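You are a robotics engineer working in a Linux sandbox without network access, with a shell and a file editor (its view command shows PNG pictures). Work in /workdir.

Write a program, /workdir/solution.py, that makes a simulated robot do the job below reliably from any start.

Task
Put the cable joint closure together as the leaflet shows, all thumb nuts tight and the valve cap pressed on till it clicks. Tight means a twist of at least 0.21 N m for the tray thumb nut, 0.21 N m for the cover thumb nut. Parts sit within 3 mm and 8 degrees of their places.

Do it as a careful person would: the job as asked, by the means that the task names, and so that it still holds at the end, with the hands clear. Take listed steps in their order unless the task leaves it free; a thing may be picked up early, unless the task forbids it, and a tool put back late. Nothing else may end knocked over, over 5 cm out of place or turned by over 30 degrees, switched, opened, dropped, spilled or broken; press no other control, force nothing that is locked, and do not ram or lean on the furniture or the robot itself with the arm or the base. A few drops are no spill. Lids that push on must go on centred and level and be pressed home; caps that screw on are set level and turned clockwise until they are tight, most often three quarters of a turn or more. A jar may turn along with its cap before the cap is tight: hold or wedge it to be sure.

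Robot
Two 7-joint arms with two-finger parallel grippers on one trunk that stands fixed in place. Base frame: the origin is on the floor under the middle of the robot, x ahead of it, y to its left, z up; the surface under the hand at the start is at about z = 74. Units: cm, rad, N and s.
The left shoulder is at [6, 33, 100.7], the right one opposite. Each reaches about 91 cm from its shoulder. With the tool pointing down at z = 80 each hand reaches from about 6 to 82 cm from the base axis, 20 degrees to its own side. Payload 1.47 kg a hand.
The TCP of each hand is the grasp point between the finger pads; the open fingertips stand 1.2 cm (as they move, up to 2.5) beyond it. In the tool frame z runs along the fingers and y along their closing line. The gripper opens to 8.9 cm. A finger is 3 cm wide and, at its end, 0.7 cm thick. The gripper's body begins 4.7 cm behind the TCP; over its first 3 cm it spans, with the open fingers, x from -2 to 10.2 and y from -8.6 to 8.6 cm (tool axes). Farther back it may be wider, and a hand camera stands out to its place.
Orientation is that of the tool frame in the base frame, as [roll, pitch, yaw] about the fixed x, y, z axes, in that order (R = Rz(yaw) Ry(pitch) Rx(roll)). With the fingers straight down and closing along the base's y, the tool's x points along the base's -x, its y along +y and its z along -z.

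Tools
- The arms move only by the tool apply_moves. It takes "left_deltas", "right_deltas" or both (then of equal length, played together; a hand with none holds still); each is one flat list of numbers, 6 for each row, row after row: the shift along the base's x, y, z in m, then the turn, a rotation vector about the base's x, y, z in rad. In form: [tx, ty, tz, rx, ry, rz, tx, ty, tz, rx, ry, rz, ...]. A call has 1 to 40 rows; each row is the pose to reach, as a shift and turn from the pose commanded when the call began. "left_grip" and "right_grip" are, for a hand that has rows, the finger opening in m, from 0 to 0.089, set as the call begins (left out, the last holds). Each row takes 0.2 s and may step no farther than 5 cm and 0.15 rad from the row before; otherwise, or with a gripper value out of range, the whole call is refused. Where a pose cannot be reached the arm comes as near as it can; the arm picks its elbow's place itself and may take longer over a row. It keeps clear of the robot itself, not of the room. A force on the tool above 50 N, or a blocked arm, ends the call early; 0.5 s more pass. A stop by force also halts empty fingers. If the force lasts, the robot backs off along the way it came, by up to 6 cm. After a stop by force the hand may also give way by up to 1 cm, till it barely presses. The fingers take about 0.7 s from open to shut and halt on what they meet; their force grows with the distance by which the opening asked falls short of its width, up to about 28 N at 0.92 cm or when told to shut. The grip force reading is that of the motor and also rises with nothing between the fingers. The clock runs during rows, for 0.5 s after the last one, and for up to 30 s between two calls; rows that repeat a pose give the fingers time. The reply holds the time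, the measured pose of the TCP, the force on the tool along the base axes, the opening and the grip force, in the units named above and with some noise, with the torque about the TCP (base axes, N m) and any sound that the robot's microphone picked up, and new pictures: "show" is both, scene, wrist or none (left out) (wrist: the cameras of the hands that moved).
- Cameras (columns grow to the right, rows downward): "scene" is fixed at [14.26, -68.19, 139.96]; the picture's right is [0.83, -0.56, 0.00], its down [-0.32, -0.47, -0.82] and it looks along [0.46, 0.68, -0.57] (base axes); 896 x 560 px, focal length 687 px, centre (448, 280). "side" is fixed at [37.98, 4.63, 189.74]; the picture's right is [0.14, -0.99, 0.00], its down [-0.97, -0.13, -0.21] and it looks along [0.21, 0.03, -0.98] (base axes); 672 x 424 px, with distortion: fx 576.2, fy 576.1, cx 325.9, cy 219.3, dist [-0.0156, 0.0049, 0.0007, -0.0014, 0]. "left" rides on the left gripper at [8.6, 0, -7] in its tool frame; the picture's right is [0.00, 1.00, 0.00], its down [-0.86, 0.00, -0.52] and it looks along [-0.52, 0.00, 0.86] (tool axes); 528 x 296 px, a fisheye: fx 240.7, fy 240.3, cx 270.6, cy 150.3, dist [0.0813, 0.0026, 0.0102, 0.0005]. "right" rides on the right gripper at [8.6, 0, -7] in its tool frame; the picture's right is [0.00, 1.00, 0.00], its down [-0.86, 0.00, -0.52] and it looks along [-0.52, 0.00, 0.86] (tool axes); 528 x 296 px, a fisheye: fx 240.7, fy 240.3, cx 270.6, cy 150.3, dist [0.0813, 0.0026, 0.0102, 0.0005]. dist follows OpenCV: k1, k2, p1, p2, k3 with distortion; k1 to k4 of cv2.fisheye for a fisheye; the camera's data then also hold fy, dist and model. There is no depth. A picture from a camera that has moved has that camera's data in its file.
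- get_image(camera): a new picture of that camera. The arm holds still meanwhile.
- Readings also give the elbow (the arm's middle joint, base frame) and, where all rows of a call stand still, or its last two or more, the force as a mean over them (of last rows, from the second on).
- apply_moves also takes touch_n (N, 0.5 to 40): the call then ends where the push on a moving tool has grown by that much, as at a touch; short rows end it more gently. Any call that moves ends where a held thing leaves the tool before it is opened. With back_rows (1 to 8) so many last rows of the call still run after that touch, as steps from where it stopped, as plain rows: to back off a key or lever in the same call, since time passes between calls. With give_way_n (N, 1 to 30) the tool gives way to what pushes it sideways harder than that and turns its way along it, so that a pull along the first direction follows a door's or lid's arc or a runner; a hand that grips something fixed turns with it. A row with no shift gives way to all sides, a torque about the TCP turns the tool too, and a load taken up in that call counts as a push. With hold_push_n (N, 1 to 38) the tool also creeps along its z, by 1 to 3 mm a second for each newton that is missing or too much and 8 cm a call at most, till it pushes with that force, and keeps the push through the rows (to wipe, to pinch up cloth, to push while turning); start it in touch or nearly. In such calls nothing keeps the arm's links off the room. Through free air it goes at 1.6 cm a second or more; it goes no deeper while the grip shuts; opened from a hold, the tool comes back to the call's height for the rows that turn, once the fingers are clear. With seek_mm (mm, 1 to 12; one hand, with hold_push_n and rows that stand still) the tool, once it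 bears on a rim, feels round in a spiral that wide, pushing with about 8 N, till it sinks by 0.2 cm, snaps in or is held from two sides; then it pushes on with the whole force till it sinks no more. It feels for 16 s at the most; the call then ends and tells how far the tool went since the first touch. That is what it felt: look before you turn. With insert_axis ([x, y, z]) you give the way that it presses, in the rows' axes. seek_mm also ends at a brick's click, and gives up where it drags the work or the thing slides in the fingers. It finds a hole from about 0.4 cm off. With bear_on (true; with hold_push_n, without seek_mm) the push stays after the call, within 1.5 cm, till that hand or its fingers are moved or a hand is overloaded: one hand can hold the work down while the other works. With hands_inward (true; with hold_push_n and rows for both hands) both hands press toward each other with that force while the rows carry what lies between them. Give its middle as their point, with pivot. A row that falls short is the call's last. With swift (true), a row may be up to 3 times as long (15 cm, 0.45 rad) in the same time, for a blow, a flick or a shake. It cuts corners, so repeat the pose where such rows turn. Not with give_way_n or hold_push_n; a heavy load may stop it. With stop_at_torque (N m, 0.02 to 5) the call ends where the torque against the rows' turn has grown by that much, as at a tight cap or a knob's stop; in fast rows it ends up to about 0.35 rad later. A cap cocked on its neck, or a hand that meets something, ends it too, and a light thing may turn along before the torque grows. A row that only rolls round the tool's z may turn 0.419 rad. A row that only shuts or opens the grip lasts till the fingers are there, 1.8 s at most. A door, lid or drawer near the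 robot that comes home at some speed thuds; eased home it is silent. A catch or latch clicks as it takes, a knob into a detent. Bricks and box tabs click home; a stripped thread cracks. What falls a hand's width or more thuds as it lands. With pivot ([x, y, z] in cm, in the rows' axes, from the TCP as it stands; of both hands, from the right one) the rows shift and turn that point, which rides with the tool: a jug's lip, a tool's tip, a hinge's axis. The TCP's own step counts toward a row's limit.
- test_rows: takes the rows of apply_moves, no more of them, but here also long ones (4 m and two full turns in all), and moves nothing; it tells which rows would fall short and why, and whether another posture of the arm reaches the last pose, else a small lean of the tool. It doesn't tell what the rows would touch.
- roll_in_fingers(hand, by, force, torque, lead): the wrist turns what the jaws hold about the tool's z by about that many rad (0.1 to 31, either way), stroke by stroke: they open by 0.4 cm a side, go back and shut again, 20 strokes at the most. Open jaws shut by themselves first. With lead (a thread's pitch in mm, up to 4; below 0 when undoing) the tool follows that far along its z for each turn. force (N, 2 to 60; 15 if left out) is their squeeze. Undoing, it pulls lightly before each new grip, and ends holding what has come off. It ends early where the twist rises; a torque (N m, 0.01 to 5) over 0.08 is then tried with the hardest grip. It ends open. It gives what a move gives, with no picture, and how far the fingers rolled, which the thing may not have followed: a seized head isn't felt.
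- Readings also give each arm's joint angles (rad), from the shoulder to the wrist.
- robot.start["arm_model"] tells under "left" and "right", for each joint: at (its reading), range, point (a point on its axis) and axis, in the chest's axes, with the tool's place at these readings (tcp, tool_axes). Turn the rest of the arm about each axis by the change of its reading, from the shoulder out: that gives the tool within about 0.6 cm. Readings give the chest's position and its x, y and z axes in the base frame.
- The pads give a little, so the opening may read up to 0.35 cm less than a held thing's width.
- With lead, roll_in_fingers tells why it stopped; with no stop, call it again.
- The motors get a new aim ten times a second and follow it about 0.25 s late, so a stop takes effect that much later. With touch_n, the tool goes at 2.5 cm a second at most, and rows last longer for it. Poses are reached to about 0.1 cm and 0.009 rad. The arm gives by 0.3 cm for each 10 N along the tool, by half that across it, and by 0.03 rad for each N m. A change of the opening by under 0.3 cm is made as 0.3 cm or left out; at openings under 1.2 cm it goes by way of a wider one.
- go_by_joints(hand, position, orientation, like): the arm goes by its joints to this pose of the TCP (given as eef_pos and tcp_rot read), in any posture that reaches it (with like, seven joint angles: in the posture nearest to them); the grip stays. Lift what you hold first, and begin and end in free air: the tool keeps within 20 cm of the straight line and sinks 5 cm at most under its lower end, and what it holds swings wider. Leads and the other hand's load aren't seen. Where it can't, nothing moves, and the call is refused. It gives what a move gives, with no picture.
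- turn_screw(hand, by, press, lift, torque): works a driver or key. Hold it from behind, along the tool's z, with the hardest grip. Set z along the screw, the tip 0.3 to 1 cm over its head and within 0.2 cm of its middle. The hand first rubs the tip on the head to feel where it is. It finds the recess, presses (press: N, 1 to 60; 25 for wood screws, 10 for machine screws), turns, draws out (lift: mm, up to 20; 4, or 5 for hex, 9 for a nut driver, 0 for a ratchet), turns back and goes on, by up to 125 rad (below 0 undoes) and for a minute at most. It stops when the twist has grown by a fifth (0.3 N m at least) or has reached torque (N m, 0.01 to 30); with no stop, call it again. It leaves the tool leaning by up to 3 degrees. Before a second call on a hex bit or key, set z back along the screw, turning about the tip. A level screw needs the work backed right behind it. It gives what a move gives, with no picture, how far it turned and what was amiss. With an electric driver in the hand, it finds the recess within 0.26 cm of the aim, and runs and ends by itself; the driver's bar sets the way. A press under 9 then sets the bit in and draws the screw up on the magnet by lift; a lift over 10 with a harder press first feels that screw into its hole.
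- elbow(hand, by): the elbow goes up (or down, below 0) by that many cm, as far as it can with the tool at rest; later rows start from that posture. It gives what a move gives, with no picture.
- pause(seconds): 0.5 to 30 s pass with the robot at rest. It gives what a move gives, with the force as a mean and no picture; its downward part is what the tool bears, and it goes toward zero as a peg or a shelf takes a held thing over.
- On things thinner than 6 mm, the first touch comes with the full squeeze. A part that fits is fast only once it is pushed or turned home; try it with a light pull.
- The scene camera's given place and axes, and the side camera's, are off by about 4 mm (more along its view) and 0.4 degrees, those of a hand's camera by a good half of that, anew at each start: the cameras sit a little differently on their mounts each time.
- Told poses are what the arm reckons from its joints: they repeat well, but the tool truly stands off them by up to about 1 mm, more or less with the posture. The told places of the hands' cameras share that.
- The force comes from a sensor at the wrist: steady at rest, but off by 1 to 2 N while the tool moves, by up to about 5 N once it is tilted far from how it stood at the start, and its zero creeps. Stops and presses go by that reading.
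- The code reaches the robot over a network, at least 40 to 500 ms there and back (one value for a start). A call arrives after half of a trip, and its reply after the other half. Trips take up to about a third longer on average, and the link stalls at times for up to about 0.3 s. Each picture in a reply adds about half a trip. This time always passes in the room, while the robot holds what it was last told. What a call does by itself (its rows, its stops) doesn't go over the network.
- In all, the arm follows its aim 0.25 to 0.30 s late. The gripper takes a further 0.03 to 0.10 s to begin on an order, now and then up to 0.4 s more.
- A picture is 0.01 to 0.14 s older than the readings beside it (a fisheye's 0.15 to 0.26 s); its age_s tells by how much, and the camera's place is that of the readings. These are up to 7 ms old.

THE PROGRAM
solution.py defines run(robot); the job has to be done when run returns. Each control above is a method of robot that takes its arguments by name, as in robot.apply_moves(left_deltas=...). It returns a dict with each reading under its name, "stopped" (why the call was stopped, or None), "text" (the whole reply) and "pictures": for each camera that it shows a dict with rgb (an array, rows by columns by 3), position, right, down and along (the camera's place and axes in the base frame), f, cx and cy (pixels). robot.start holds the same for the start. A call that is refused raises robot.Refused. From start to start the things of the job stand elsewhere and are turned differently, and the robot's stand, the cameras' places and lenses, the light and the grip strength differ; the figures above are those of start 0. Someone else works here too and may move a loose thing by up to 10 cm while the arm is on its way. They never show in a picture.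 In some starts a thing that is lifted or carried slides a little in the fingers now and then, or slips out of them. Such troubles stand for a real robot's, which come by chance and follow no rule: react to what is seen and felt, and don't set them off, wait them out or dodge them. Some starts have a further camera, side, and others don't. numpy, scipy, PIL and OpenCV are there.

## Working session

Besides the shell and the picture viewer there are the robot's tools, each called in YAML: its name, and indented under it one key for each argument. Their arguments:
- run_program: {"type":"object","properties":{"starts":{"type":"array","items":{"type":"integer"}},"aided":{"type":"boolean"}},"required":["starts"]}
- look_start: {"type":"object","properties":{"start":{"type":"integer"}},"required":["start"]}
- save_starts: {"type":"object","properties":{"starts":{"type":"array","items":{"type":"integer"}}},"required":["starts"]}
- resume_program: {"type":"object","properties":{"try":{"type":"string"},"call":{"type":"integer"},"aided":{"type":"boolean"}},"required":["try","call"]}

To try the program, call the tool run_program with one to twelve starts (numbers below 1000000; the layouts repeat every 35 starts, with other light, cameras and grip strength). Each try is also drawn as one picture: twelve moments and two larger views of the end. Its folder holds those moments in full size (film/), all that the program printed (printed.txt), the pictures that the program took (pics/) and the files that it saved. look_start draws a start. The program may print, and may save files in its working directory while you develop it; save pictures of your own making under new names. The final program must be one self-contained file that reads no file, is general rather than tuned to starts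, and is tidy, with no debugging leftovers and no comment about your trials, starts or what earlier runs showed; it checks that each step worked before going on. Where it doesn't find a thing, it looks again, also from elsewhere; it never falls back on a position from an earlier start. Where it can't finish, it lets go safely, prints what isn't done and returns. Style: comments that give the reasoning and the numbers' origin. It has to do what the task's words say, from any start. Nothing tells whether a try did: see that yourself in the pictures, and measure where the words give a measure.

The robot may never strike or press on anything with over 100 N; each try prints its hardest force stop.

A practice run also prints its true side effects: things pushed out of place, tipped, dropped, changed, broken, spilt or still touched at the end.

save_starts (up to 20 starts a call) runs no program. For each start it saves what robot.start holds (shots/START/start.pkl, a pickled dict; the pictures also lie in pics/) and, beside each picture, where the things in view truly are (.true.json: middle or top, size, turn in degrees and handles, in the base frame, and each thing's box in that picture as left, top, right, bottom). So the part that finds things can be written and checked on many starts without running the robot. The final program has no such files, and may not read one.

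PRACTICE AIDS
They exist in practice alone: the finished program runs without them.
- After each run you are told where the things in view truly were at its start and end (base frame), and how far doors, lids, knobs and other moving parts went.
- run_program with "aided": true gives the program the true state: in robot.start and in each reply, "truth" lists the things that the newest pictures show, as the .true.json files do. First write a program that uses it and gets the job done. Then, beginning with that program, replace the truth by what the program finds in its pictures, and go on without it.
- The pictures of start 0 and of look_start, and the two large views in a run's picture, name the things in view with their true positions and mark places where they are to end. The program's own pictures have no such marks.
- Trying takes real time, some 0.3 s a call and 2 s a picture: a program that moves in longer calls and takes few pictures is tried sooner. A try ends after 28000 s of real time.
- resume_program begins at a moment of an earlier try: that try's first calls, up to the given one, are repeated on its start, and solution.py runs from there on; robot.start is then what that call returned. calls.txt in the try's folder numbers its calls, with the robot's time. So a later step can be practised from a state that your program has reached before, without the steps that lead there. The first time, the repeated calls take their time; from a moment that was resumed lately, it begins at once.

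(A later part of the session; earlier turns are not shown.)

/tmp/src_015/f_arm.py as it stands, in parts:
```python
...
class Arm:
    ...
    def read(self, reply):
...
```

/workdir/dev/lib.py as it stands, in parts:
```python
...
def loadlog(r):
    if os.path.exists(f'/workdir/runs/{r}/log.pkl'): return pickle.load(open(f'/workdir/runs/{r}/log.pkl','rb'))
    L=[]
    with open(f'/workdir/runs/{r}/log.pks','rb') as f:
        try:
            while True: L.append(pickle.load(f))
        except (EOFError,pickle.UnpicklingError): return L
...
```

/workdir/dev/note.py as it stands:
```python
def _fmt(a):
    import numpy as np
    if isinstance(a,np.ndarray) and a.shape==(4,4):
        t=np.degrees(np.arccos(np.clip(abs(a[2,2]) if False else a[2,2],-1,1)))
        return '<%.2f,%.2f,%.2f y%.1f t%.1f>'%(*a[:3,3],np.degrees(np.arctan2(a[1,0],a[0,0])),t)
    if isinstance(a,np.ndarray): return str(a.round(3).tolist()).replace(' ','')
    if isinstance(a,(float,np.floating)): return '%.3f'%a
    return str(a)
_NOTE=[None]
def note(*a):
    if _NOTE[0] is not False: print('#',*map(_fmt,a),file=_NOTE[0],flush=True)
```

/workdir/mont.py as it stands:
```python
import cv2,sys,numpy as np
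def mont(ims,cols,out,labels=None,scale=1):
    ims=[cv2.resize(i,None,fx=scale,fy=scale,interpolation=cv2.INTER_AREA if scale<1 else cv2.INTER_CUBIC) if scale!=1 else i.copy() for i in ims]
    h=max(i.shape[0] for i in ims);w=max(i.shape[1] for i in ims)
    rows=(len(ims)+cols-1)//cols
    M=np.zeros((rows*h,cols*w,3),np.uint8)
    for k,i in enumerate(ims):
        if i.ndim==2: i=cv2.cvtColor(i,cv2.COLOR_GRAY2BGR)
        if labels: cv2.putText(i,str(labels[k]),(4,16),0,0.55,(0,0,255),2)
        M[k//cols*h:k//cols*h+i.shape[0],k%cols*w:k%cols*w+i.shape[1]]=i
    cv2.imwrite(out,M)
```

run_program:
  starts: [210,211,213,222]

```text
start 210: the program ran to its end; ended at 1093 s after 419 calls; force stops 0; side effects: none; picture: runs/015_start210/film.png
truly, at the start (base frame, cm): closure shell middle [58.8, 13.0, 77.7], turned -89.0 degrees; cable seal middle [39.9, 24.2, 75.7], turned 11.0 degrees; blanking seal middle [73.6, -10.0, 75.7], turned 50.0 degrees; blanking seal middle [72.3, 18.6, 75.7], turned 164.0 degrees; cable seal middle [70.7, 9.1, 75.7], turned -159.0 degrees; desiccant cartridge middle [39.1, 1.0, 76.3], turned -39.0 degrees; earth link middle [75.1, -40.1, 76.0], turned -135.0 degrees; splice tray middle [56.0, -19.4, 74.5], turned -7.0 degrees; splice tray middle [72.6, -18.7, 74.5], turned -4.0 degrees; splice tray middle [62.3, -35.9, 74.5], turned -178.0 degrees; splice tray middle [58.5, -10.5, 74.5], turned 1.0 degrees; tray lid middle [83.2, -27.8, 75.2], turned 6.0 degrees; closure cover middle [56.2, 45.1, 76.1], turned -6.0 degrees; tray thumb nut middle [84.2, 36.3, 74.8], turned 105.0 degrees; cover thumb nut middle [46.6, 12.6, 74.8], turned -43.0 degrees; cover thumb nut middle [79.6, 42.0, 74.8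], turned -49.0 degrees
truly, at the end (base frame, cm): closure shell middle [58.7, 13.0, 77.7], turned -89.0 degrees; cable seal middle [56.1, 26.0, 78.1], turned 91.0 degrees; blanking seal middle [56.6, 0.0, 78.1], turned 91.0 degrees; blanking seal middle [60.8, 26.1, 78.1], turned 91.0 degrees; cable seal middle [61.2, 0.1, 78.1], turned -89.0 degrees; desiccant cartridge middle [58.6, 22.8, 77.1], turned -38.0 degrees; earth link middle [58.9, 3.2, 76.8], turned -90.0 degrees; splice tray middle [58.7, 13.1, 75.7], turned 91.0 degrees; splice tray middle [58.7, 13.1, 76.7], turned 91.0 degrees; splice tray middle [58.7, 13.1, 77.7], turned -89.0 degrees; splice tray middle [58.7, 12.9, 78.7], turned -89.0 degrees; tray lid middle [58.7, 12.9, 79.4], turned 91.0 degrees; closure cover middle [58.8, 13.0, 81.9], turned -89.0 degrees; tray thumb nut middle [58.7, 13.0, 80.4], turned 32.0 degrees; cover thumb nut middle [52.2, 3.9, 81.3], turned -129.0 degrees; cover thumb nut middle [65.1, 22.1, 81.3], turned -76.0 degrees
brown tray: it slipped out of the fingers
tray lid: it has slid in the fingers
tray thumb nut: it slipped out of the fingers

start 211: the program ran to its end; ended at 912 s after 392 calls; force stops 0; side effects: none; picture: runs/015_start211/film.png
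truly, at the start (base frame, cm): closure shell middle [56.0, -4.0, 77.7], turned -90.0 degrees; cable seal middle [70.5, -15.1, 75.7], turned -48.0 degrees; blanking seal middle [72.1, 0.0, 75.7], turned -81.0 degrees; blanking seal middle [66.1, -24.2, 75.7], turned 46.0 degrees; cable seal middle [44.5, 4.0, 75.7], turned -171.0 degrees; desiccant cartridge middle [49.6, -49.2, 76.3], turned -20.0 degrees; earth link middle [67.2, -1.4, 76.0], turned -162.0 degrees; splice tray middle [37.8, -37.2, 74.5], turned 4.0 degrees; splice tray middle [67.0, -32.2, 74.5], turned 8.0 degrees; splice tray middle [69.9, -52.3, 74.5], turned 172.0 degrees; splice tray middle [39.2, -17.8, 74.5], turned 171.0 degrees; tray lid middle [74.5, -41.5, 75.2], turned -2.0 degrees; closure cover middle [58.6, 33.7, 76.1], turned 11.0 degrees; tray thumb nut middle [69.8, 14.0, 74.8], turned -11.0 degrees; cover thumb nut middle [44.3, 12.7, 74.8], turned 141.0 degrees; cover thumb nut middle [35.5, 7.4, 74.8], turned -21.0 degrees
truly, at the end (base frame, cm): closure shell middle [56.0, -4.0, 77.7], turned -90.0 degrees; cable seal middle [53.7, 9.1, 78.1], turned -91.0 degrees; blanking seal middle [53.7, -16.9, 78.1], turned -90.0 degrees; blanking seal middle [58.4, 9.0, 78.1], turned 90.0 degrees; cable seal middle [58.2, -16.9, 78.1], turned -90.0 degrees; desiccant cartridge middle [56.1, 5.8, 77.1], turned 39.0 degrees; earth link middle [56.0, -13.8, 76.8], turned 90.0 degrees; splice tray middle [56.1, -4.0, 75.7], turned 90.0 degrees; splice tray middle [56.1, -3.9, 76.7], turned 90.0 degrees; splice tray middle [56.1, -4.0, 77.7], turned -90.0 degrees; splice tray middle [56.0, -4.0, 78.7], turned -90.0 degrees; tray lid middle [56.0, -4.1, 79.4], turned 90.0 degrees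; closure cover middle [56.0, -4.1, 81.9], turned -90.0 degrees; tray thumb nut middle [56.0, -4.0, 80.4], turned -40.0 degrees; cover thumb nut middle [49.4, 5.0, 81.3], turned 136.0 degrees; cover thumb nut middle [62.6, -13.0, 81.3], turned -47.0 degrees
cable seal: the fingers did not close on it
blanking seal: it is not home yet

start 213: the program ran to its end; ended at 1069 s after 425 calls; force stops 0; side effects: none; picture: runs/015_start213/film.png
truly, at the start (base frame, cm): closure shell middle [56.0, 6.0, 77.7], turned -90.0 degrees; cable seal middle [35.4, 23.6, 75.7], turned 54.0 degrees; blanking seal middle [86.3, -19.8, 75.7], turned -15.0 degrees; blanking seal middle [43.2, 2.1, 75.7], turned -86.0 degrees; cable seal middle [40.7, 17.7, 75.7], turned 126.0 degrees; desiccant cartridge middle [49.9, -11.5, 76.3], turned 123.0 degrees; earth link middle [55.4, -16.8, 76.0], turned 10.0 degrees; splice tray middle [42.9, -23.8, 74.5], turned -5.0 degrees; splice tray middle [71.2, -23.9, 74.5], turned -6.0 degrees; splice tray middle [45.2, -38.3, 74.5], turned 21.0 degrees; splice tray middle [38.5, -8.3, 74.5], turned 122.0 degrees; tray lid middle [70.4, -37.6, 75.2], turned 21.0 degrees; closure cover middle [61.5, 39.5, 76.1], turned 0.0 degrees; tray thumb nut middle [71.5, 20.6, 74.8], turned -136.0 degrees; cover thumb nut middle [39.0, 31.0, 74.8], turned -22.0 degrees; cover thumb nut middle [68.6, 11.5, 74.8], turned 40.0 degrees
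truly, at the end (base frame, cm): closure shell middle [55.8, 6.1, 77.7], turned -90.0 degrees; cable seal middle [53.5, 19.1, 78.1], turned 90.0 degrees; blanking seal middle [53.6, -6.9, 78.1], turned 89.0 degrees; blanking seal middle [58.1, 19.1, 78.1], turned -90.0 degrees; cable seal middle [58.2, -7.0, 78.1], turned 90.0 degrees; desiccant cartridge middle [55.9, 15.8, 77.1], turned 122.0 degrees; earth link middle [55.9, -3.7, 76.8], turned -90.0 degrees; splice tray middle [55.9, 6.1, 75.7], turned 90.0 degrees; splice tray middle [55.9, 6.1, 76.7], turned 90.0 degrees; splice tray middle [55.9, 6.1, 77.7], turned 90.0 degrees; splice tray middle [55.9, 6.1, 78.7], turned 90.0 degrees; tray lid middle [55.9, 6.1, 79.4], turned 90.0 degrees; closure cover middle [56.0, 6.0, 81.9], turned -90.0 degrees; tray thumb nut middle [55.8, 6.1, 80.4], turned 159.0 degrees; cover thumb nut middle [49.2, 15.1, 81.3], turned -57.0 degrees; cover thumb nut middle [49.2, -2.9, 81.3], turned 40.0 degrees
blanking seal: it is not home yet
earth link: it is not home yet
brown tray: it slipped out of the fingers

start 222: the program ran to its end; ended at 1157 s after 402 calls; force stops 0; side effects: none; picture: runs/015_start222/film.png
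truly, at the start (base frame, cm): closure shell middle [56.0, -4.0, 77.7], turned -90.0 degrees; cable seal middle [43.2, 20.8, 75.7], turned -168.0 degrees; blanking seal middle [34.2, -5.7, 75.7], turned 167.0 degrees; blanking seal middle [85.7, -32.9, 75.7], turned 159.0 degrees; cable seal middle [63.2, 21.4, 75.7], turned 95.0 degrees; desiccant cartridge middle [79.6, -50.4, 76.3], turned 81.0 degrees; earth link middle [69.5, 2.0, 76.0], turned -107.0 degrees; splice tray middle [54.4, -37.1, 74.5], turned -1.0 degrees; splice tray middle [72.7, -32.2, 74.5], turned -8.0 degrees; splice tray middle [56.0, -53.7, 74.5], turned 9.0 degrees; splice tray middle [46.6, -26.8, 74.5], turned 18.0 degrees; tray lid middle [71.0, -42.0, 75.2], turned 9.0 degrees; closure cover middle [58.4, 35.4, 76.1], turned -3.0 degrees; tray thumb nut middle [70.6, -16.4, 74.8], turned -120.0 degrees; cover thumb nut middle [43.8, 1.3, 74.8], turned -86.0 degrees; cover thumb nut middle [70.4, 10.1, 74.8], turned 36.0 degrees
truly, at the end (base frame, cm): closure shell middle [56.0, -4.0, 77.7], turned -90.0 degrees; cable seal middle [58.3, -17.0, 78.1], turned 90.0 degrees; blanking seal middle [58.4, 9.0, 78.1], turned 90.0 degrees; blanking seal middle [53.7, -17.0, 78.1], turned -92.0 degrees; cable seal middle [53.7, 9.0, 78.1], turned 90.0 degrees; desiccant cartridge middle [56.1, 5.8, 77.1], turned 23.0 degrees; earth link middle [56.1, -13.7, 76.8], turned -90.0 degrees; splice tray middle [56.1, -3.9, 75.7], turned 90.0 degrees; splice tray middle [56.1, -3.9, 76.7], turned 90.0 degrees; splice tray middle [56.1, -4.0, 77.7], turned 90.0 degrees; splice tray middle [56.1, -4.1, 78.7], turned 90.0 degrees; tray lid middle [57.0, -32.0, 81.0], turned -150.0 degrees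; closure cover middle [58.4, 35.4, 76.1], turned -3.0 degrees; tray thumb nut middle [70.6, -16.4, 74.8], turned -120.0 degrees; cover thumb nut middle [43.8, 1.3, 74.8], turned -86.0 degrees; cover thumb nut middle [70.4, 10.1, 74.8], turned 36.0 degrees
cable seal: it is not home yet
blanking seal: it is not home yet
earth link: it slipped out of the fingers
brown tray: it has slid in the fingers
brown tray: it is not where it was
tray lid: it slipped out of the fingers
tray lid: it is not where it was
tray lid: it is nowhere to be seen
tray lid: it is nowhere to be seen
tray lid: it is nowhere to be seen
tray lid: it is nowhere to be seen
tray lid: it is nowhere to be seen
tray lid: it is nowhere to be seen
tray lid: it is nowhere to be seen
Stopped: the tray lid would not go to its place.
Not fitted: tray lid, tray thumb nut, cover, cover thumb nut, cover thumb nut, cover thumb nut, cover thumb nut, valve cap.
```

```bash
cd /workdir; python3 sm.py 015_start222 015_start210
```

```text
== 015_start222
 E E E
20 blanking sea c0.5R E E in(-0.01|-0.23 0.15 r-0.02|0.64 0.65 0.71) T0.01 P-0.50@23 S(0.81 xy0.02 z0.03)
35 cable seal c0.2L trk(cable 0.60 d0.04) in(0.01|0.12 -0.08 r0.01|0.67 0.68 0.70) T0.01 P-0.50@23 S(0.76 xy0.30 z0.28) {SETBACK cable seal it is not home yet}
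48 cable seal c0.2L P-0.40@23 S(0.74 xy0.06 z-0.05)
55 cable seal c0.6R in(0.07|0.08 0.01 r0.01|0.63 0.68 0.69) T0.04 P-0.45@23 S(0.73 xy0.06 z0.05)
68 blanking sea c7.6R STAGE in(-0.25|-0.33 0.08 r-0.03|0.49 0.55 0.62)
78 blanking sea c0.3R in(0.09|-0.15 0.48 r-0.00|0.42 0.46 0.69) T1.50 P0.01@23 S(0.77 xy0.32 z0.31) {SETBACK blanking seal it is not home yet}
90 blanking sea c0.2R P-0.32@23 S(0.78 xy0.06 z-0.06)
97 cartridge c2.2R lean15 in(-0.02|0.09 -0.04 r0.01|0.62 0.62 0.66) T0.01 P-0.01@10 S(0.75 xy0.10 z0.13)
109 earth link c1.9L E [SLIP] {SETBACK earth link it slipped out of the fingers} {found again earth link <69.60,1.97,74.00 y73.6 t0.0>}
120 earth link c1.9L in(-0.06|-0.06 -0.05 r-0.01|0.67 0.72 0.72) T0.03 P0.02@11 S(0.68 xy0.03 z0.02)
132 blue tray c1.1R in(0.09|0.17 -0.25 r0.03|0.59 0.78 0.72) T-0.07 P-0.07@5 S(0.89 xy0.07 z-0.12)
145 orange tray c0.7R in(0.03|0.03 -0.03 r-0.00|0.76 0.81 0.89) T-0.10 P-0.10@7 S(0.87 xy0.06 z-0.08)
157 green tray c0.7R in(0.01|0.08 -0.23 r0.02|0.68 0.69 0.73) T-0.06 P-0.07@5 S(0.90 xy0.08 z-0.08)
169 brown tray c0.7R in(0.09|0.18 -0.03 r0.06|0.12 0.25 0.56) {SETBACK brown tray it has slid in the fingers} in(0.11|-0.20 0.52 r-0.07|0.30 0.27 0.80)
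180 brown tray c0.9L trk(brown 0.19 d0.13) {SETBACK brown tray it is not where it was} {found again brown tray <31.46,7.98,74.00 y59.6 t0.0>}
186 brown tray c0.9L in(-0.02|0.03 -0.16 r0.01|0.66 0.69 0.71) T-0.02 P-0.03@6 S(0.85 xy0.07 z-0.13)
198 tray lid c0.9R E [SLIP] {SETBACK tray lid it slipped out of the fingers} E {found again tray lid <70.96,-41.99,75.38 y-171.2 t179.4>}
210 tray lid c8.2R STAGE lean60 in(0.02|-0.02 0.06 r0.00|0.75 0.76 0.87)
220 tray lid c9.2R STAGE lean60 trk(tray 0.14 d0.11) {SETBACK tray lid it is not where it was} UNFOLD E E {SETBACK tray lid it is nowhere to be seen} E E E E {SETBACK tray lid it is nowhere to be seen} E E E E E {SETBACK tray lid it is nowhere to be seen} E E E E E {SETBACK tray lid it is nowhere to be seen} E E E E E {SETBACK tray lid it is nowhere to be seen} E E E E E {SETBACK tray lid it is nowhere to be seen} E E E E {SETBACK tray lid it is nowhere to be seen} E {END 1156.600 1172.225}
== 015_start210
 E E E
20 blanking sea c0.4L in(-0.00|-0.18 0.12 r-0.02|0.59 0.59 0.63) T0.07 P-0.13@25 S(0.80 xy0.02 z0.01)
32 cable seal c0.3L in(-0.04|0.08 -0.07 r0.01|0.60 0.62 0.68) T0.06 P-0.15@25 S(0.71 xy0.02 z-0.08)
44 cable seal c1.4L in(-0.02|0.02 0.04 r0.02|0.62 0.63 0.69) T0.12 P-0.10@25 S(0.75 xy0.02 z0.04)
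56 blanking sea c0.6R in(0.05|-0.11 0.11 r-0.02|0.48 0.48 0.55) T-0.06 P-0.28@24 S(0.76 xy0.18 z0.09)
69 cartridge c0.5L in(-0.04|0.05 -0.05 r0.02|0.40 0.46 0.50) T-0.03 P-0.05@10 S(0.65 xy0.03 z0.05)
82 earth link c1.5R in(-0.05|-0.03 0.03 r0.00|0.60 0.62 0.63) T-0.02 P-0.03@12 S(0.66 xy0.02 z-0.00)
95 blue tray c1.4R in(0.02|0.03 0.01 r-0.01|0.77 0.80 0.82) T0.05 P0.04@6 S(0.88 xy0.05 z-0.02)
107 orange tray c1.0R in(-0.01|0.05 -0.08 r0.00|0.69 0.68 0.68) T0.00 P0.01@5 S(0.89 xy0.13 z0.07)
119 green tray c1.0R in(-0.05|0.09 -0.39 r0.01|0.68 0.72 0.54) T-0.00 P0.00@6 S(0.87 xy0.04 z-0.00)
131 brown tray c0.9L [heard: thud ] [SLIP] {SETBACK brown tray it slipped out of the fingers} {found again brown tray <58.88,-5.76,74.00 y-15.8 t0.0>}
142 brown tray c3.1L snug in(-0.10|-0.01 -0.10 r0.00|0.41 0.52 0.56) T-0.15 P-0.14@6 S(0.79 xy0.09 z-0.05)
154 tray lid c2.2R lean15 in(-0.22|-0.09 0.19 r-0.07|0.33 0.50 0.86) {SETBACK tray lid it has slid in the fingers} in(-0.00|0.00 0.09 r-0.01|0.72 0.72 0.81)
166 tray lid c1.0L in(0.02|0.04 -0.09 r-0.00|0.72 0.73 0.89) T-0.07 P-0.07@6 S(0.81 xy0.11 z0.07)
179 tray thumb n c4.0L STAGE lean15 [SLIP] {SETBACK tray thumb nut it slipped out of the fingers} {found again tray thumb nut <83.93,37.54,75.34 y14.1 t90.0>}
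188 tray thumb n c8.9L STAGE lean42 in(0.08|0.14 -0.04 r-0.07|0.15 0.18 0.19)
198 tray thumb n c0.7L in(-0.06|-0.04 -0.01 r-0.00|0.53 0.61 0.61) T0.53 {twist [0.08,0.08,0.09,0.09,0.11,0.19,0.17,0.16,0.1,0.03,0.14,0.17,0.21,0.28,0.38]} S(0.80 xy0.04 z-0.10)
240 cover c0.1L E in(-0.06|-0.06 0.01 r0.00|0.53 0.54 0.55) T0.02 P0.01@5 S(0.70 xy0.12 z-0.01)
254 cover thumb  c0.6L in(-0.04|-0.01 0.03 r0.05|0.56 0.57 0.64) stud(-0.09 -0.01 0.65) T0.59 {twist [0.1,0.19,0.14,0.2,0.29,0.34]} S(0.82 xy0.03 z0.07)
287 cover thumb  c0.7L in(0.03|0.11 -0.04 r0.06|0.55 0.56 0.66) stud(-0.11 -0.01 0.59) T0.63 {twist [-0.03,0.09,0.08,0.14,0.13,0.08,0.18,0.2,0.2,0.26,0.32,0.33]} S(0.79 xy0.02 z0.14)
326 cover thumb  c1.3R in(-0.05|-0.10 0.04 r-0.02|0.51 0.57 0.57) stud(-0.10 -0.05 0.68) T0.81 push0.52 {twist [0.07,0.06,0.12,0.2,0.25,0.28,0.36]} S(0.81 xy0.08 z0.04)
362 cover thumb  c3.2L STAGE lean15 in(0.05|0.01 0.03 r-0.01|0.60 0.67 0.69)
373 cover thumb  c0.6L in(-0.06|0.08 -0.10 r0.04|0.55 0.61 0.65) stud(-0.07 -0.02 0.69) T0.59 {twist [0.18,0.19,0.21,0.31,0.3]} S(0.78 xy0.01 z0.10)
405 valve cap c1.0R in(0.01|0.06 -0.04 r0.01|0.41 0.42 0.43) T-0.01 [heard: snap] P-0.43@26 S(0.71 xy0.10 z0.19) {END 1092.700 1518.064}
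```

View /workdir/runs/015_start222/film.png

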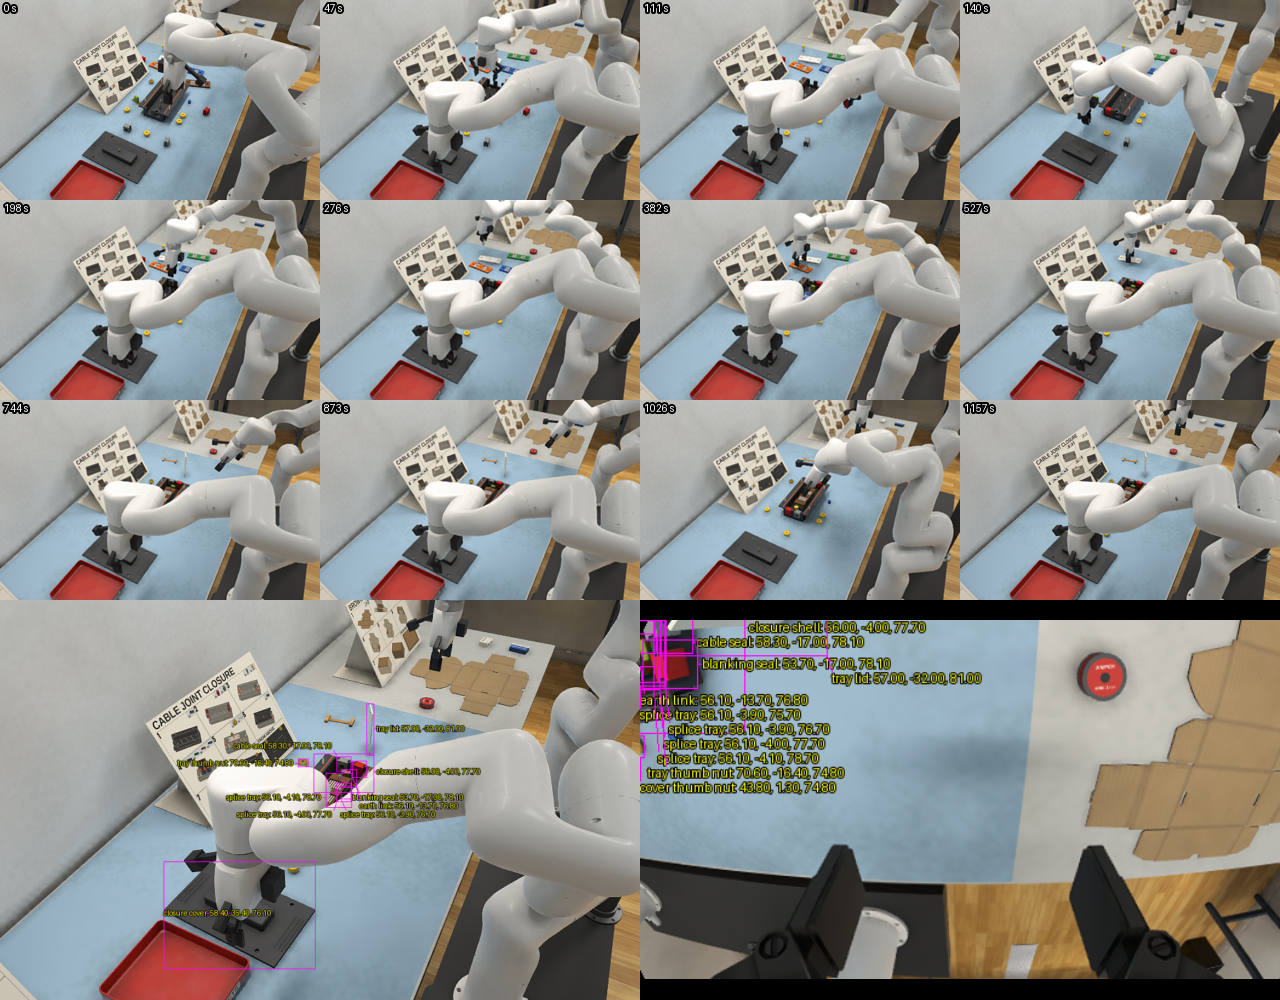

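```bash
cd /workdir; python3 sm.py 015_start211 015_start213 | grep -v "S(0.[6-9][0-9] xy0.[01][0-9] z-\?0.[01][0-9])$" ; grep -n "seated cable seal\|seated blanking" runs/015_start222/trace.txt; sed -n '/PLAN cable seal/,/SETBACK/p' runs/015_start222/trace.txt | head -36 | tail -16 | cut -c1-260
```

```text
== 015_start211
 E E
45 cable seal c2.2R snug {SETBACK cable seal the fingers did not close on it} E {found again cable seal <44.39,4.07,74.00 y8.6 t0.0>}
67 blanking sea c1.3R lean15 in(0.01|-0.15 0.08 r-0.02|0.56 0.56 0.61) T-0.07 P-0.13@26 S(0.83 xy0.18 z0.36) {SETBACK blanking seal it is not home yet}
375 cover thumb  c1.0L trk(cover 0.80 d0.30) {twist [0.24,0.19,0.16,0.18,0.11,0.26,0.3,0.35]} {recheck True} {END 911.500 1183.142}
== 015_start213
 E E E
56 blanking sea c8.1R STAGE lean15 in(-0.00|-0.02 0.03 r0.01|0.62 0.62 0.71)
67 blanking sea c0.2R in(0.02|-0.09 0.05 r-0.02|0.61 0.62 0.69) T-0.03 P-0.58@22 S(0.81 xy0.26 z0.22) {SETBACK blanking seal it is not home yet}
99 earth link c1.5R in(0.12|-0.02 0.09 r-0.07|0.55 0.65 0.66) T0.62 P0.62@12 S(0.65 xy0.05 z-0.01) {SETBACK earth link it is not home yet}
155 brown tray c0.9R [SLIP] {SETBACK brown tray it slipped out of the fingers} {found again brown tray <38.26,-8.44,74.00 y-56.6 t0.0>}
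188 tray thumb n c0.6L trk(tray 0.72 d0.32) in(-0.02|0.04 -0.02 r0.06|0.59 0.57 0.73) T0.54 {twist [0.08,0.1,0.15,0.1,0.07,-0.03,0.15,0.21,0.21,0.27,0.25,0.29,0.24,0.21,0.19,0.14,0.1,0.01,0.09,0.25,0.25,0.21,0.14,0.14,0.06,-0.02,0.15,0.3]} S(0.77 xy0.05 z-0.21)
362 cover thumb  c0.7L in(0.08|0.15 -0.03 r0.05|0.47 0.57 0.62) stud(-0.14 0.04 0.64) T0.61 {twist [0.16,0.17,0.23,0.24,0.29,0.38]} S(0.82 xy0.05 z0.24)
408 cover thumb  c1.0L {twist [0.21,0.18,0.16,0.12,-0.02,0.22,0.28,0.37]} {recheck True} {END 1069.100 1552.678}
164:# seated blanking seal 0.807 [-0.009,0.015,0.028] [0.0,0.002,-0.002]
194:# seated cable seal 0.755 [0.08,0.293,0.28] [-0.004,-0.003,-0.0]
213:# seated cable seal 0.744 [0.06,0.022,-0.052] [0.004,0.003,-0.009]
243:# seated cable seal 0.726 [-0.057,0.003,0.052] [-0.001,0.003,0.006]
294:# seated blanking seal 0.774 [-0.059,0.311,0.309] [-0.0,-0.007,-0.0]
313:# seated blanking seal 0.777 [-0.064,0.007,-0.06] [-0.001,0.002,0.004]
44 t=143.9 left=3x[-0.09,0.05,-4.33,0.0,-0.0,0.01] -> p=[53.66,9.06,84.63] F=[0.1,0.0,-0.3] Tz=0.01 w=2.03 g=28.3 q=[0.3,0.4,0.2,2.0,-0.1,0.8,0.5]
45 t=146.9 touch_n=4.0 left=10x[-0.02,0.0,-4.49,0.0,-0.0,-0.0] -> p=[53.63,9.07,80.47] F=[0.1,0.1,0.3] Tz=0.01 w=2.03 g=28.0 q=[0.3,0.4,0.2,2.0,-0.1,0.7,0.6] !! stopped in row 10 (left hand): touch
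# touch cable seal [0.027,0.002,0.011]
46 t=149.4 hold_push_n=26.0 left=8x[0.0,0.0,0.0,0.0,0.0,0.0] -> p=[53.89,8.98,79.96] F=[-6.8,5.5,22.8] Tz=0.02 w=2.03 g=28.3 q=[0.3,0.4,0.2,2.0,-0.1,0.7,0.6]
# pressed cable seal [0.316,-0.1,-0.499] [-6.8,5.5,22.8]
47 t=151.4 left_grip=0.026 left=1x[0.0,0.0,0.0,0.0,0.0,0.0] -> p=[53.85,8.98,79.97] F=[0.1,0.1,0.0] Tz=0.03 w=2.64 g=0.2 q=[0.3,0.4,0.2,2.0,-0.1,0.7,0.6]
48 t=153.2 left=5x[-0.08,0.02,7.0,0.0,0.0,0.0] -> p=[53.52,9.12,85.63] F=[-0.2,0.1,-0.1] Tz=0.02 w=2.64 g=0.1 q=[0.3,0.3,0.2,1.9,-0.1,0.9,0.5]
    pic 25 left
# track shell 0.835 <56.06,-3.94,74.01 y-89.9 t0.4> [0.005,-0.008,0.008]
# seated cable seal 0.755 [0.08,0.293,0.28] [-0.004,-0.003,-0.0]
# SETBACK cable seal it is not home yet
# PLAN cable seal 0.196 left True 0.700 <53.96,8.98,76.67 y-89.9 t0.6> <53.93,9.00,80.67 y0.1 t179.4> <53.65,9.06,80.39 y0.1 t179.6>
49 t=155.3 swift=True left_grip=0.034 left=5x[0.31,-0.07,5.04,-0.01,-0.01,-0.0] -> p=[53.82,9.06,90.71] F=[0.2,0.1,0.0] Tz=0.0 w=3.45 g=0.0 q=[0.3,0.3,0.2,1.9,-0.1,1.0,0.5]
    pic 26 left
# track cable seal 0.709 <53.90,8.99,76.67 y-89.2 t0.6> [-0.058,0.011,0.0]
50 t=157.3 left=5x[0.01,-0.03,-6.81,0.0,0.0,0.01] -> p=[53.76,8.98,83.84] F=[0.2,0.1,0.0] Tz=0.01 w=3.45 g=0.0 q=[0.3,0.4,0.2,2.0,-0.1,0.8,0.5]
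```

```bash
cd /workdir; for r in runs/0{08,09,10,11,15}_*; do echo "$r picks=$(grep -c '# gripped' $r/trace.txt) slips=$(grep -c 'left the tool' $r/trace.txt) slid=$(grep -c 'has slid' $r/trace.txt)"; done 2>/dev/null; grep -h -B3 "left the tool" runs/015*/trace.txt | grep -v "^#" | sed 's/ q=\[[^]]*\]//; s/Tz=[^ ]* //' | cut -c1-230; sed -n '/PLAN cable seal 2.2/,/SETBACK/p' runs/015_start211/trace.txt | head -14 | cut -c1-250
```

```text
runs/008_start0 picks=9 slips=0 slid=0
runs/008_start1 picks=7 slips=0 slid=0
runs/008_start14 picks=7 slips=0 slid=0
runs/008_start2 picks=3 slips=0 slid=0
runs/009_start103 picks=13 slips=0 slid=0
runs/009_start104 picks=17 slips=0 slid=0
runs/009_start109 picks=15 slips=0 slid=0
runs/009_start111 picks=13 slips=0 slid=0
runs/010_start140 picks=0 slips=0 slid=0
runs/010_start141 picks=0 slips=0 slid=0
runs/010_start142 picks=0 slips=0 slid=0
runs/010_start143 picks=0 slips=0 slid=0
runs/011_start140 picks=21 slips=1 slid=0
runs/011_start141 picks=17 slips=1 slid=0
runs/011_start142 picks=20 slips=1 slid=1
runs/011_start143 picks=3 slips=0 slid=0
runs/015_start210 picks=23 slips=2 slid=1
runs/015_start211 picks=20 slips=0 slid=0
runs/015_start213 picks=23 slips=1 slid=0
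runs/015_start222 picks=17 slips=2 slid=1
138 t=356.1 left=3x[0.01,0.01,3.96,-0.0,-0.0,-0.0] -> p=[58.55,-10.29,81.53] F=[0.1,0.4,-1.0] w=5.41 g=27.7
139 t=358.1 swift=True left=11x[0.22,21.25,7.54,0.0,0.0,-1.57] -> p=[58.69,1.38,89.11] F=[-0.1,0.6,0.1] w=0.0 g=15.2 !! heard: thud / stopped in row 6 (left hand): the held thing left the tool
--
184 t=475.5 left=1x[0.0,0.0,1.2,0.0,0.0,-0.0] -> p=[83.86,36.51,78.02] F=[0.1,0.2,-0.6] w=2.71 g=27.9
185 t=477.0 left=3x[0.02,-0.01,3.83,0.0,-0.0,0.0] -> p=[83.95,36.47,81.88] F=[0.0,0.2,-0.4] w=0.0 g=19.5 !! stopped in row 3 (left hand): the held thing left the tool
--
160 t=397.3 right=1x[0.0,0.0,1.2,0.0,0.0,0.0] -> p=[38.5,-8.33,77.6] F=[0.4,0.4,-0.2] w=5.4 g=0.9
161 t=398.1 right=3x[-0.02,-0.0,3.79,0.0,0.0,0.0] -> p=[38.47,-8.35,77.86] F=[0.4,0.0,0.3] w=0.0 g=22.7 !! stopped in row 1 (right hand): the held thing left the tool
--
116 t=305.5 left=1x[0.0,0.0,1.2,0.0,-0.0,-0.0] -> p=[69.48,1.9,80.47] F=[0.7,0.0,2.3] w=1.13 g=0.1
117 t=306.7 left=3x[-0.01,0.07,3.59,0.0,0.0,-0.0] -> p=[69.49,2.01,83.07] F=[0.0,0.2,0.1] w=0.0 g=20.3 !! stopped in row 3 (left hand): the held thing left the tool
--
205 t=529.6 right=1x[0.0,0.0,1.2,0.0,-0.0,0.0] -> p=[70.95,-41.97,78.3] F=[-0.1,0.1,-0.3] w=5.28 g=1.6
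206 t=530.4 right=3x[0.01,-0.01,3.79,0.0,0.0,0.0] -> p=[70.98,-41.98,78.64] F=[0.0,0.3,-0.1] w=0.0 g=15.3 !! stopped in row 1 (right hand): the held thing left the tool
```

```bash
cd /workdir; sed -n '/^45 t=/,/SETBACK/p' runs/015_start211/trace.txt | head -14 | sed 's/ q=\[[^]]*\]//' | cut -c1-250; python3 - <<'E'
exec(open('dev/lib.py').read()); _NOTE[0]=False
L=loadlog('015_start222')
ims=[]
for i,e in enumerate(L):
    if e['call'] in (201,202,209,212,217,220,221,222,224,225) : ims.append(e['pic']['rgb'][...,::-1]); print(i,e['call'],end='; ')
ims=ims[:9]
while len(ims)%3: ims.append(ims[0]*0)
cv2.imwrite('v/m.png',np.vstack([np.hstack(ims[i:i+3]) for i in range(0,len(ims),3)]))
E
```

```text
45 t=132.2 right=5x[-0.08,0.0,7.0,0.0,0.0,-0.0] -> p=[53.55,8.92,85.67] F=[-0.2,-0.3,0.1] Tz=-0.01 w=2.64 g=0.0
    pic 25 right
# track shell 0.773 <56.02,-4.06,74.03 y-90.3 t0.3> [0.146,0.023,-0.019]
# seated cable seal 0.670 [-0.016,0.011,-0.073] [-0.001,0.003,-0.008]
# PLAN cable seal 2.170 right True 0.300 <44.45,4.05,74.00 y8.4 t0.0> <44.45,4.05,78.00 y98.4 t180.0> <58.27,-17.06,80.46 y-0.3 t179.7>
46 t=135.2 swift=True right_grip=0.026 right=10x[-9.1,-4.87,2.33,0.0,0.0,1.73] -> p=[44.42,4.05,88.04] F=[0.0,0.0,0.1] Tz=0.0 w=2.64 g=0.1
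    pic 26 right
# track cable seal 0.695 <44.58,4.01,74.00 y8.6 t0.0> [0.128,-0.034,0.0]
47 t=136.8 right=5x[0.14,-0.04,-6.81,-0.0,0.0,0.0] -> p=[44.56,4.04,81.16] F=[-0.1,0.0,0.1] Tz=0.0 w=2.64 g=0.1
    pic 27 right
# track cable seal 0.693 <44.55,4.02,74.00 y8.8 t0.0> [-0.024,0.012,0.0]
# track cable seal 0.715 <44.56,4.03,74.02 y8.6 t0.0> [0.004,0.008,0.023]
48 t=139.4 touch_n=4 right=7x[-0.01,0.01,-3.17,-0.0,-0.0,0.0] -> p=[44.58,4.12,78.28] F=[-0.5,-0.2,0.6] Tz=0.0 w=2.64 g=0.0 !! stopped in row 7 (right hand): touch
49 t=140.4 right=2x[-0.02,-0.09,7.74,-0.0,-0.0,0.0] -> p=[44.53,3.87,85.92] F=[-0.2,-0.1,-0.5] Tz=0.0 w=2.64 g=0.0
83 201; 84 202; 86 209; 89 212; 90 217; 91 220; 92 221; 93 224; 94 225; 
```

View /workdir/v/m.png

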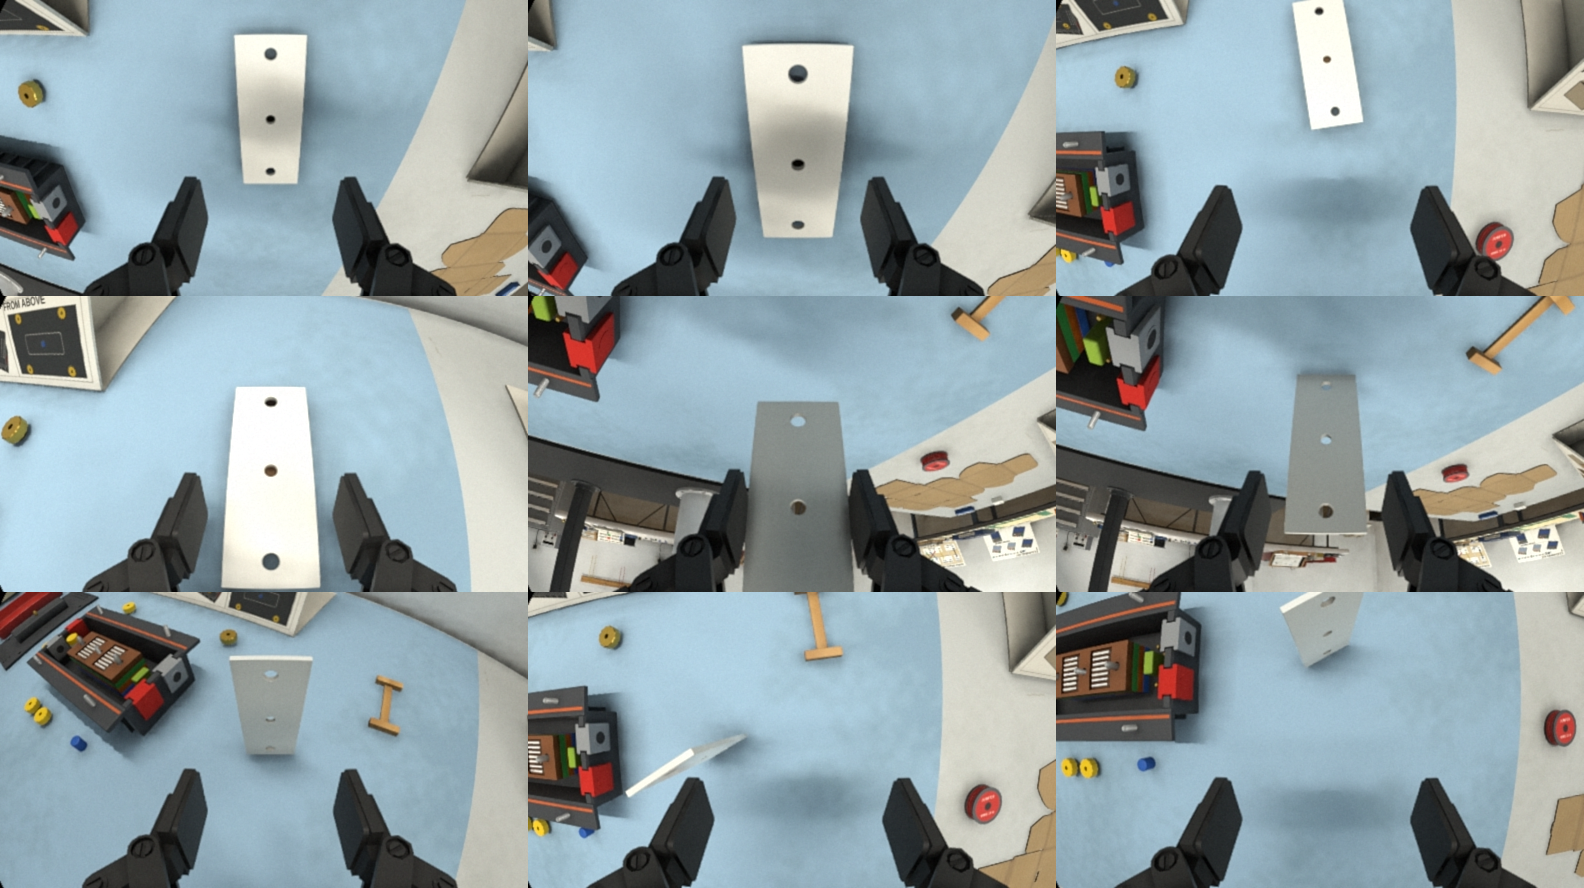

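```bash
cd /workdir; grep -h -B6 "left the tool" runs/011*/trace.txt runs/00[1-7]*/trace.txt 2>/dev/null | grep -v "^#\|pic " | sed 's/ q=\[[^]]*\]//; s/Tz=[^ ]* //; s/F=[^ ]* //' | cut -c1-200; grep -h "found again" runs/011*/trace.txt | head -5
```

```text
308 t=849.4 hold_push_n=6.0 seek_mm=3 left=1x[0.0,0.0,0.0,-0.0,0.0,-0.0] -> p=[51.45,21.93,83.96] w=2.75 g=27.7 !! the left tool went since the first touch: [-0.59, 0.06, -0.05]
309 t=851.2 swift=True left=5x[0.64,-0.05,5.04,0.0,0.01,-0.01] -> p=[51.86,21.94,88.57] w=2.88 g=27.8
310 t=853.4 swift=True left=9x[-6.15,19.05,11.72,0.17,-0.44,-0.79] -> p=[47.56,35.43,97.11] w=0.0 g=19.2 !! stopped in row 5 (left hand): the held thing left the tool
--
352 t=910.3 touch_n=4.0 left=32x[-1.29,0.08,-13.99,-0.01,-0.01,-0.01] -> p=[44.56,17.46,90.99] w=2.64 g=27.4 !! stopped in row 2 (left hand): touch
353 t=912.7 swift=True left=8x[-4.12,-7.22,-1.99,-0.01,0.0,-1.06] -> p=[41.72,10.28,91.67] w=0.92 g=27.4
354 t=914.1 left=2x[0.0,0.0,8.33,0.0,0.0,-0.0] -> p=[40.44,10.27,97.12] w=0.0 g=14.7 !! stopped in row 2 (left hand): the held thing left the tool
--
229 t=628.2 touch_n=4 right=8x[-0.04,-0.03,-3.21,-0.0,-0.0,0.0] -> p=[40.1,-5.97,76.92] w=4.08 g=0.1
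230 t=629.5 right_grip=0.0 right=1x[0.0,0.0,0.0,-0.0,-0.0,-0.0] -> p=[40.14,-5.93,76.89] w=2.72 g=27.5
231 t=631.0 right=3x[0.0,-0.0,4.0,-0.0,-0.0,0.0] -> p=[40.06,-5.95,80.92] w=2.72 g=28.3
232 t=633.1 swift=True right=9x[22.47,-7.37,8.09,-0.0,-0.0,0.01] -> p=[60.03,-12.44,88.98] w=0.0 g=18.9 !! stopped in row 6 (right hand): the held thing left the tool
--
9 [48] t=29.4  show=wrist right_deltas=7x[0.0, -0.72, -4.56, 0.5, -0.0, 0.0]
      p=[44.99,-17.3,96.17] r=[-3.126,1.527,-1.553] T=[-0.07,-0.01,0.02] w=8.89 g=0.0
      !! None | right joints allow a turn about the tool's z of: [2.443, -3.491]
10 [51] t=31.4  right_deltas=24x[0.01, -20.71, 1.87, -1.18, -1.18, 1.23]
      p=[44.97,-26.68,96.56] r=[-2.44,1.047,-0.797] T=[-0.04,0.01,0.04] w=8.89 g=0.2
      !! stopped in row 8 (left hand): the held thing left the tool; the commanded pose is now the measured one | right joints allow a turn about the tool's z of: [2.618, -3.316] / heard: thud
# found again earth link <58.93,3.11,74.89 y89.9 t1.3>
# found again green tray <58.80,13.03,77.26 y90.8 t0.2>
# found again brown tray <57.61,-5.19,74.00 y0.3 t0.0>
# found again tray thumb nut <84.20,36.49,74.00 y0.1 t0.0>
# found again cover thumb nut <62.13,32.66,76.49 y107.3 t92.7>
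```

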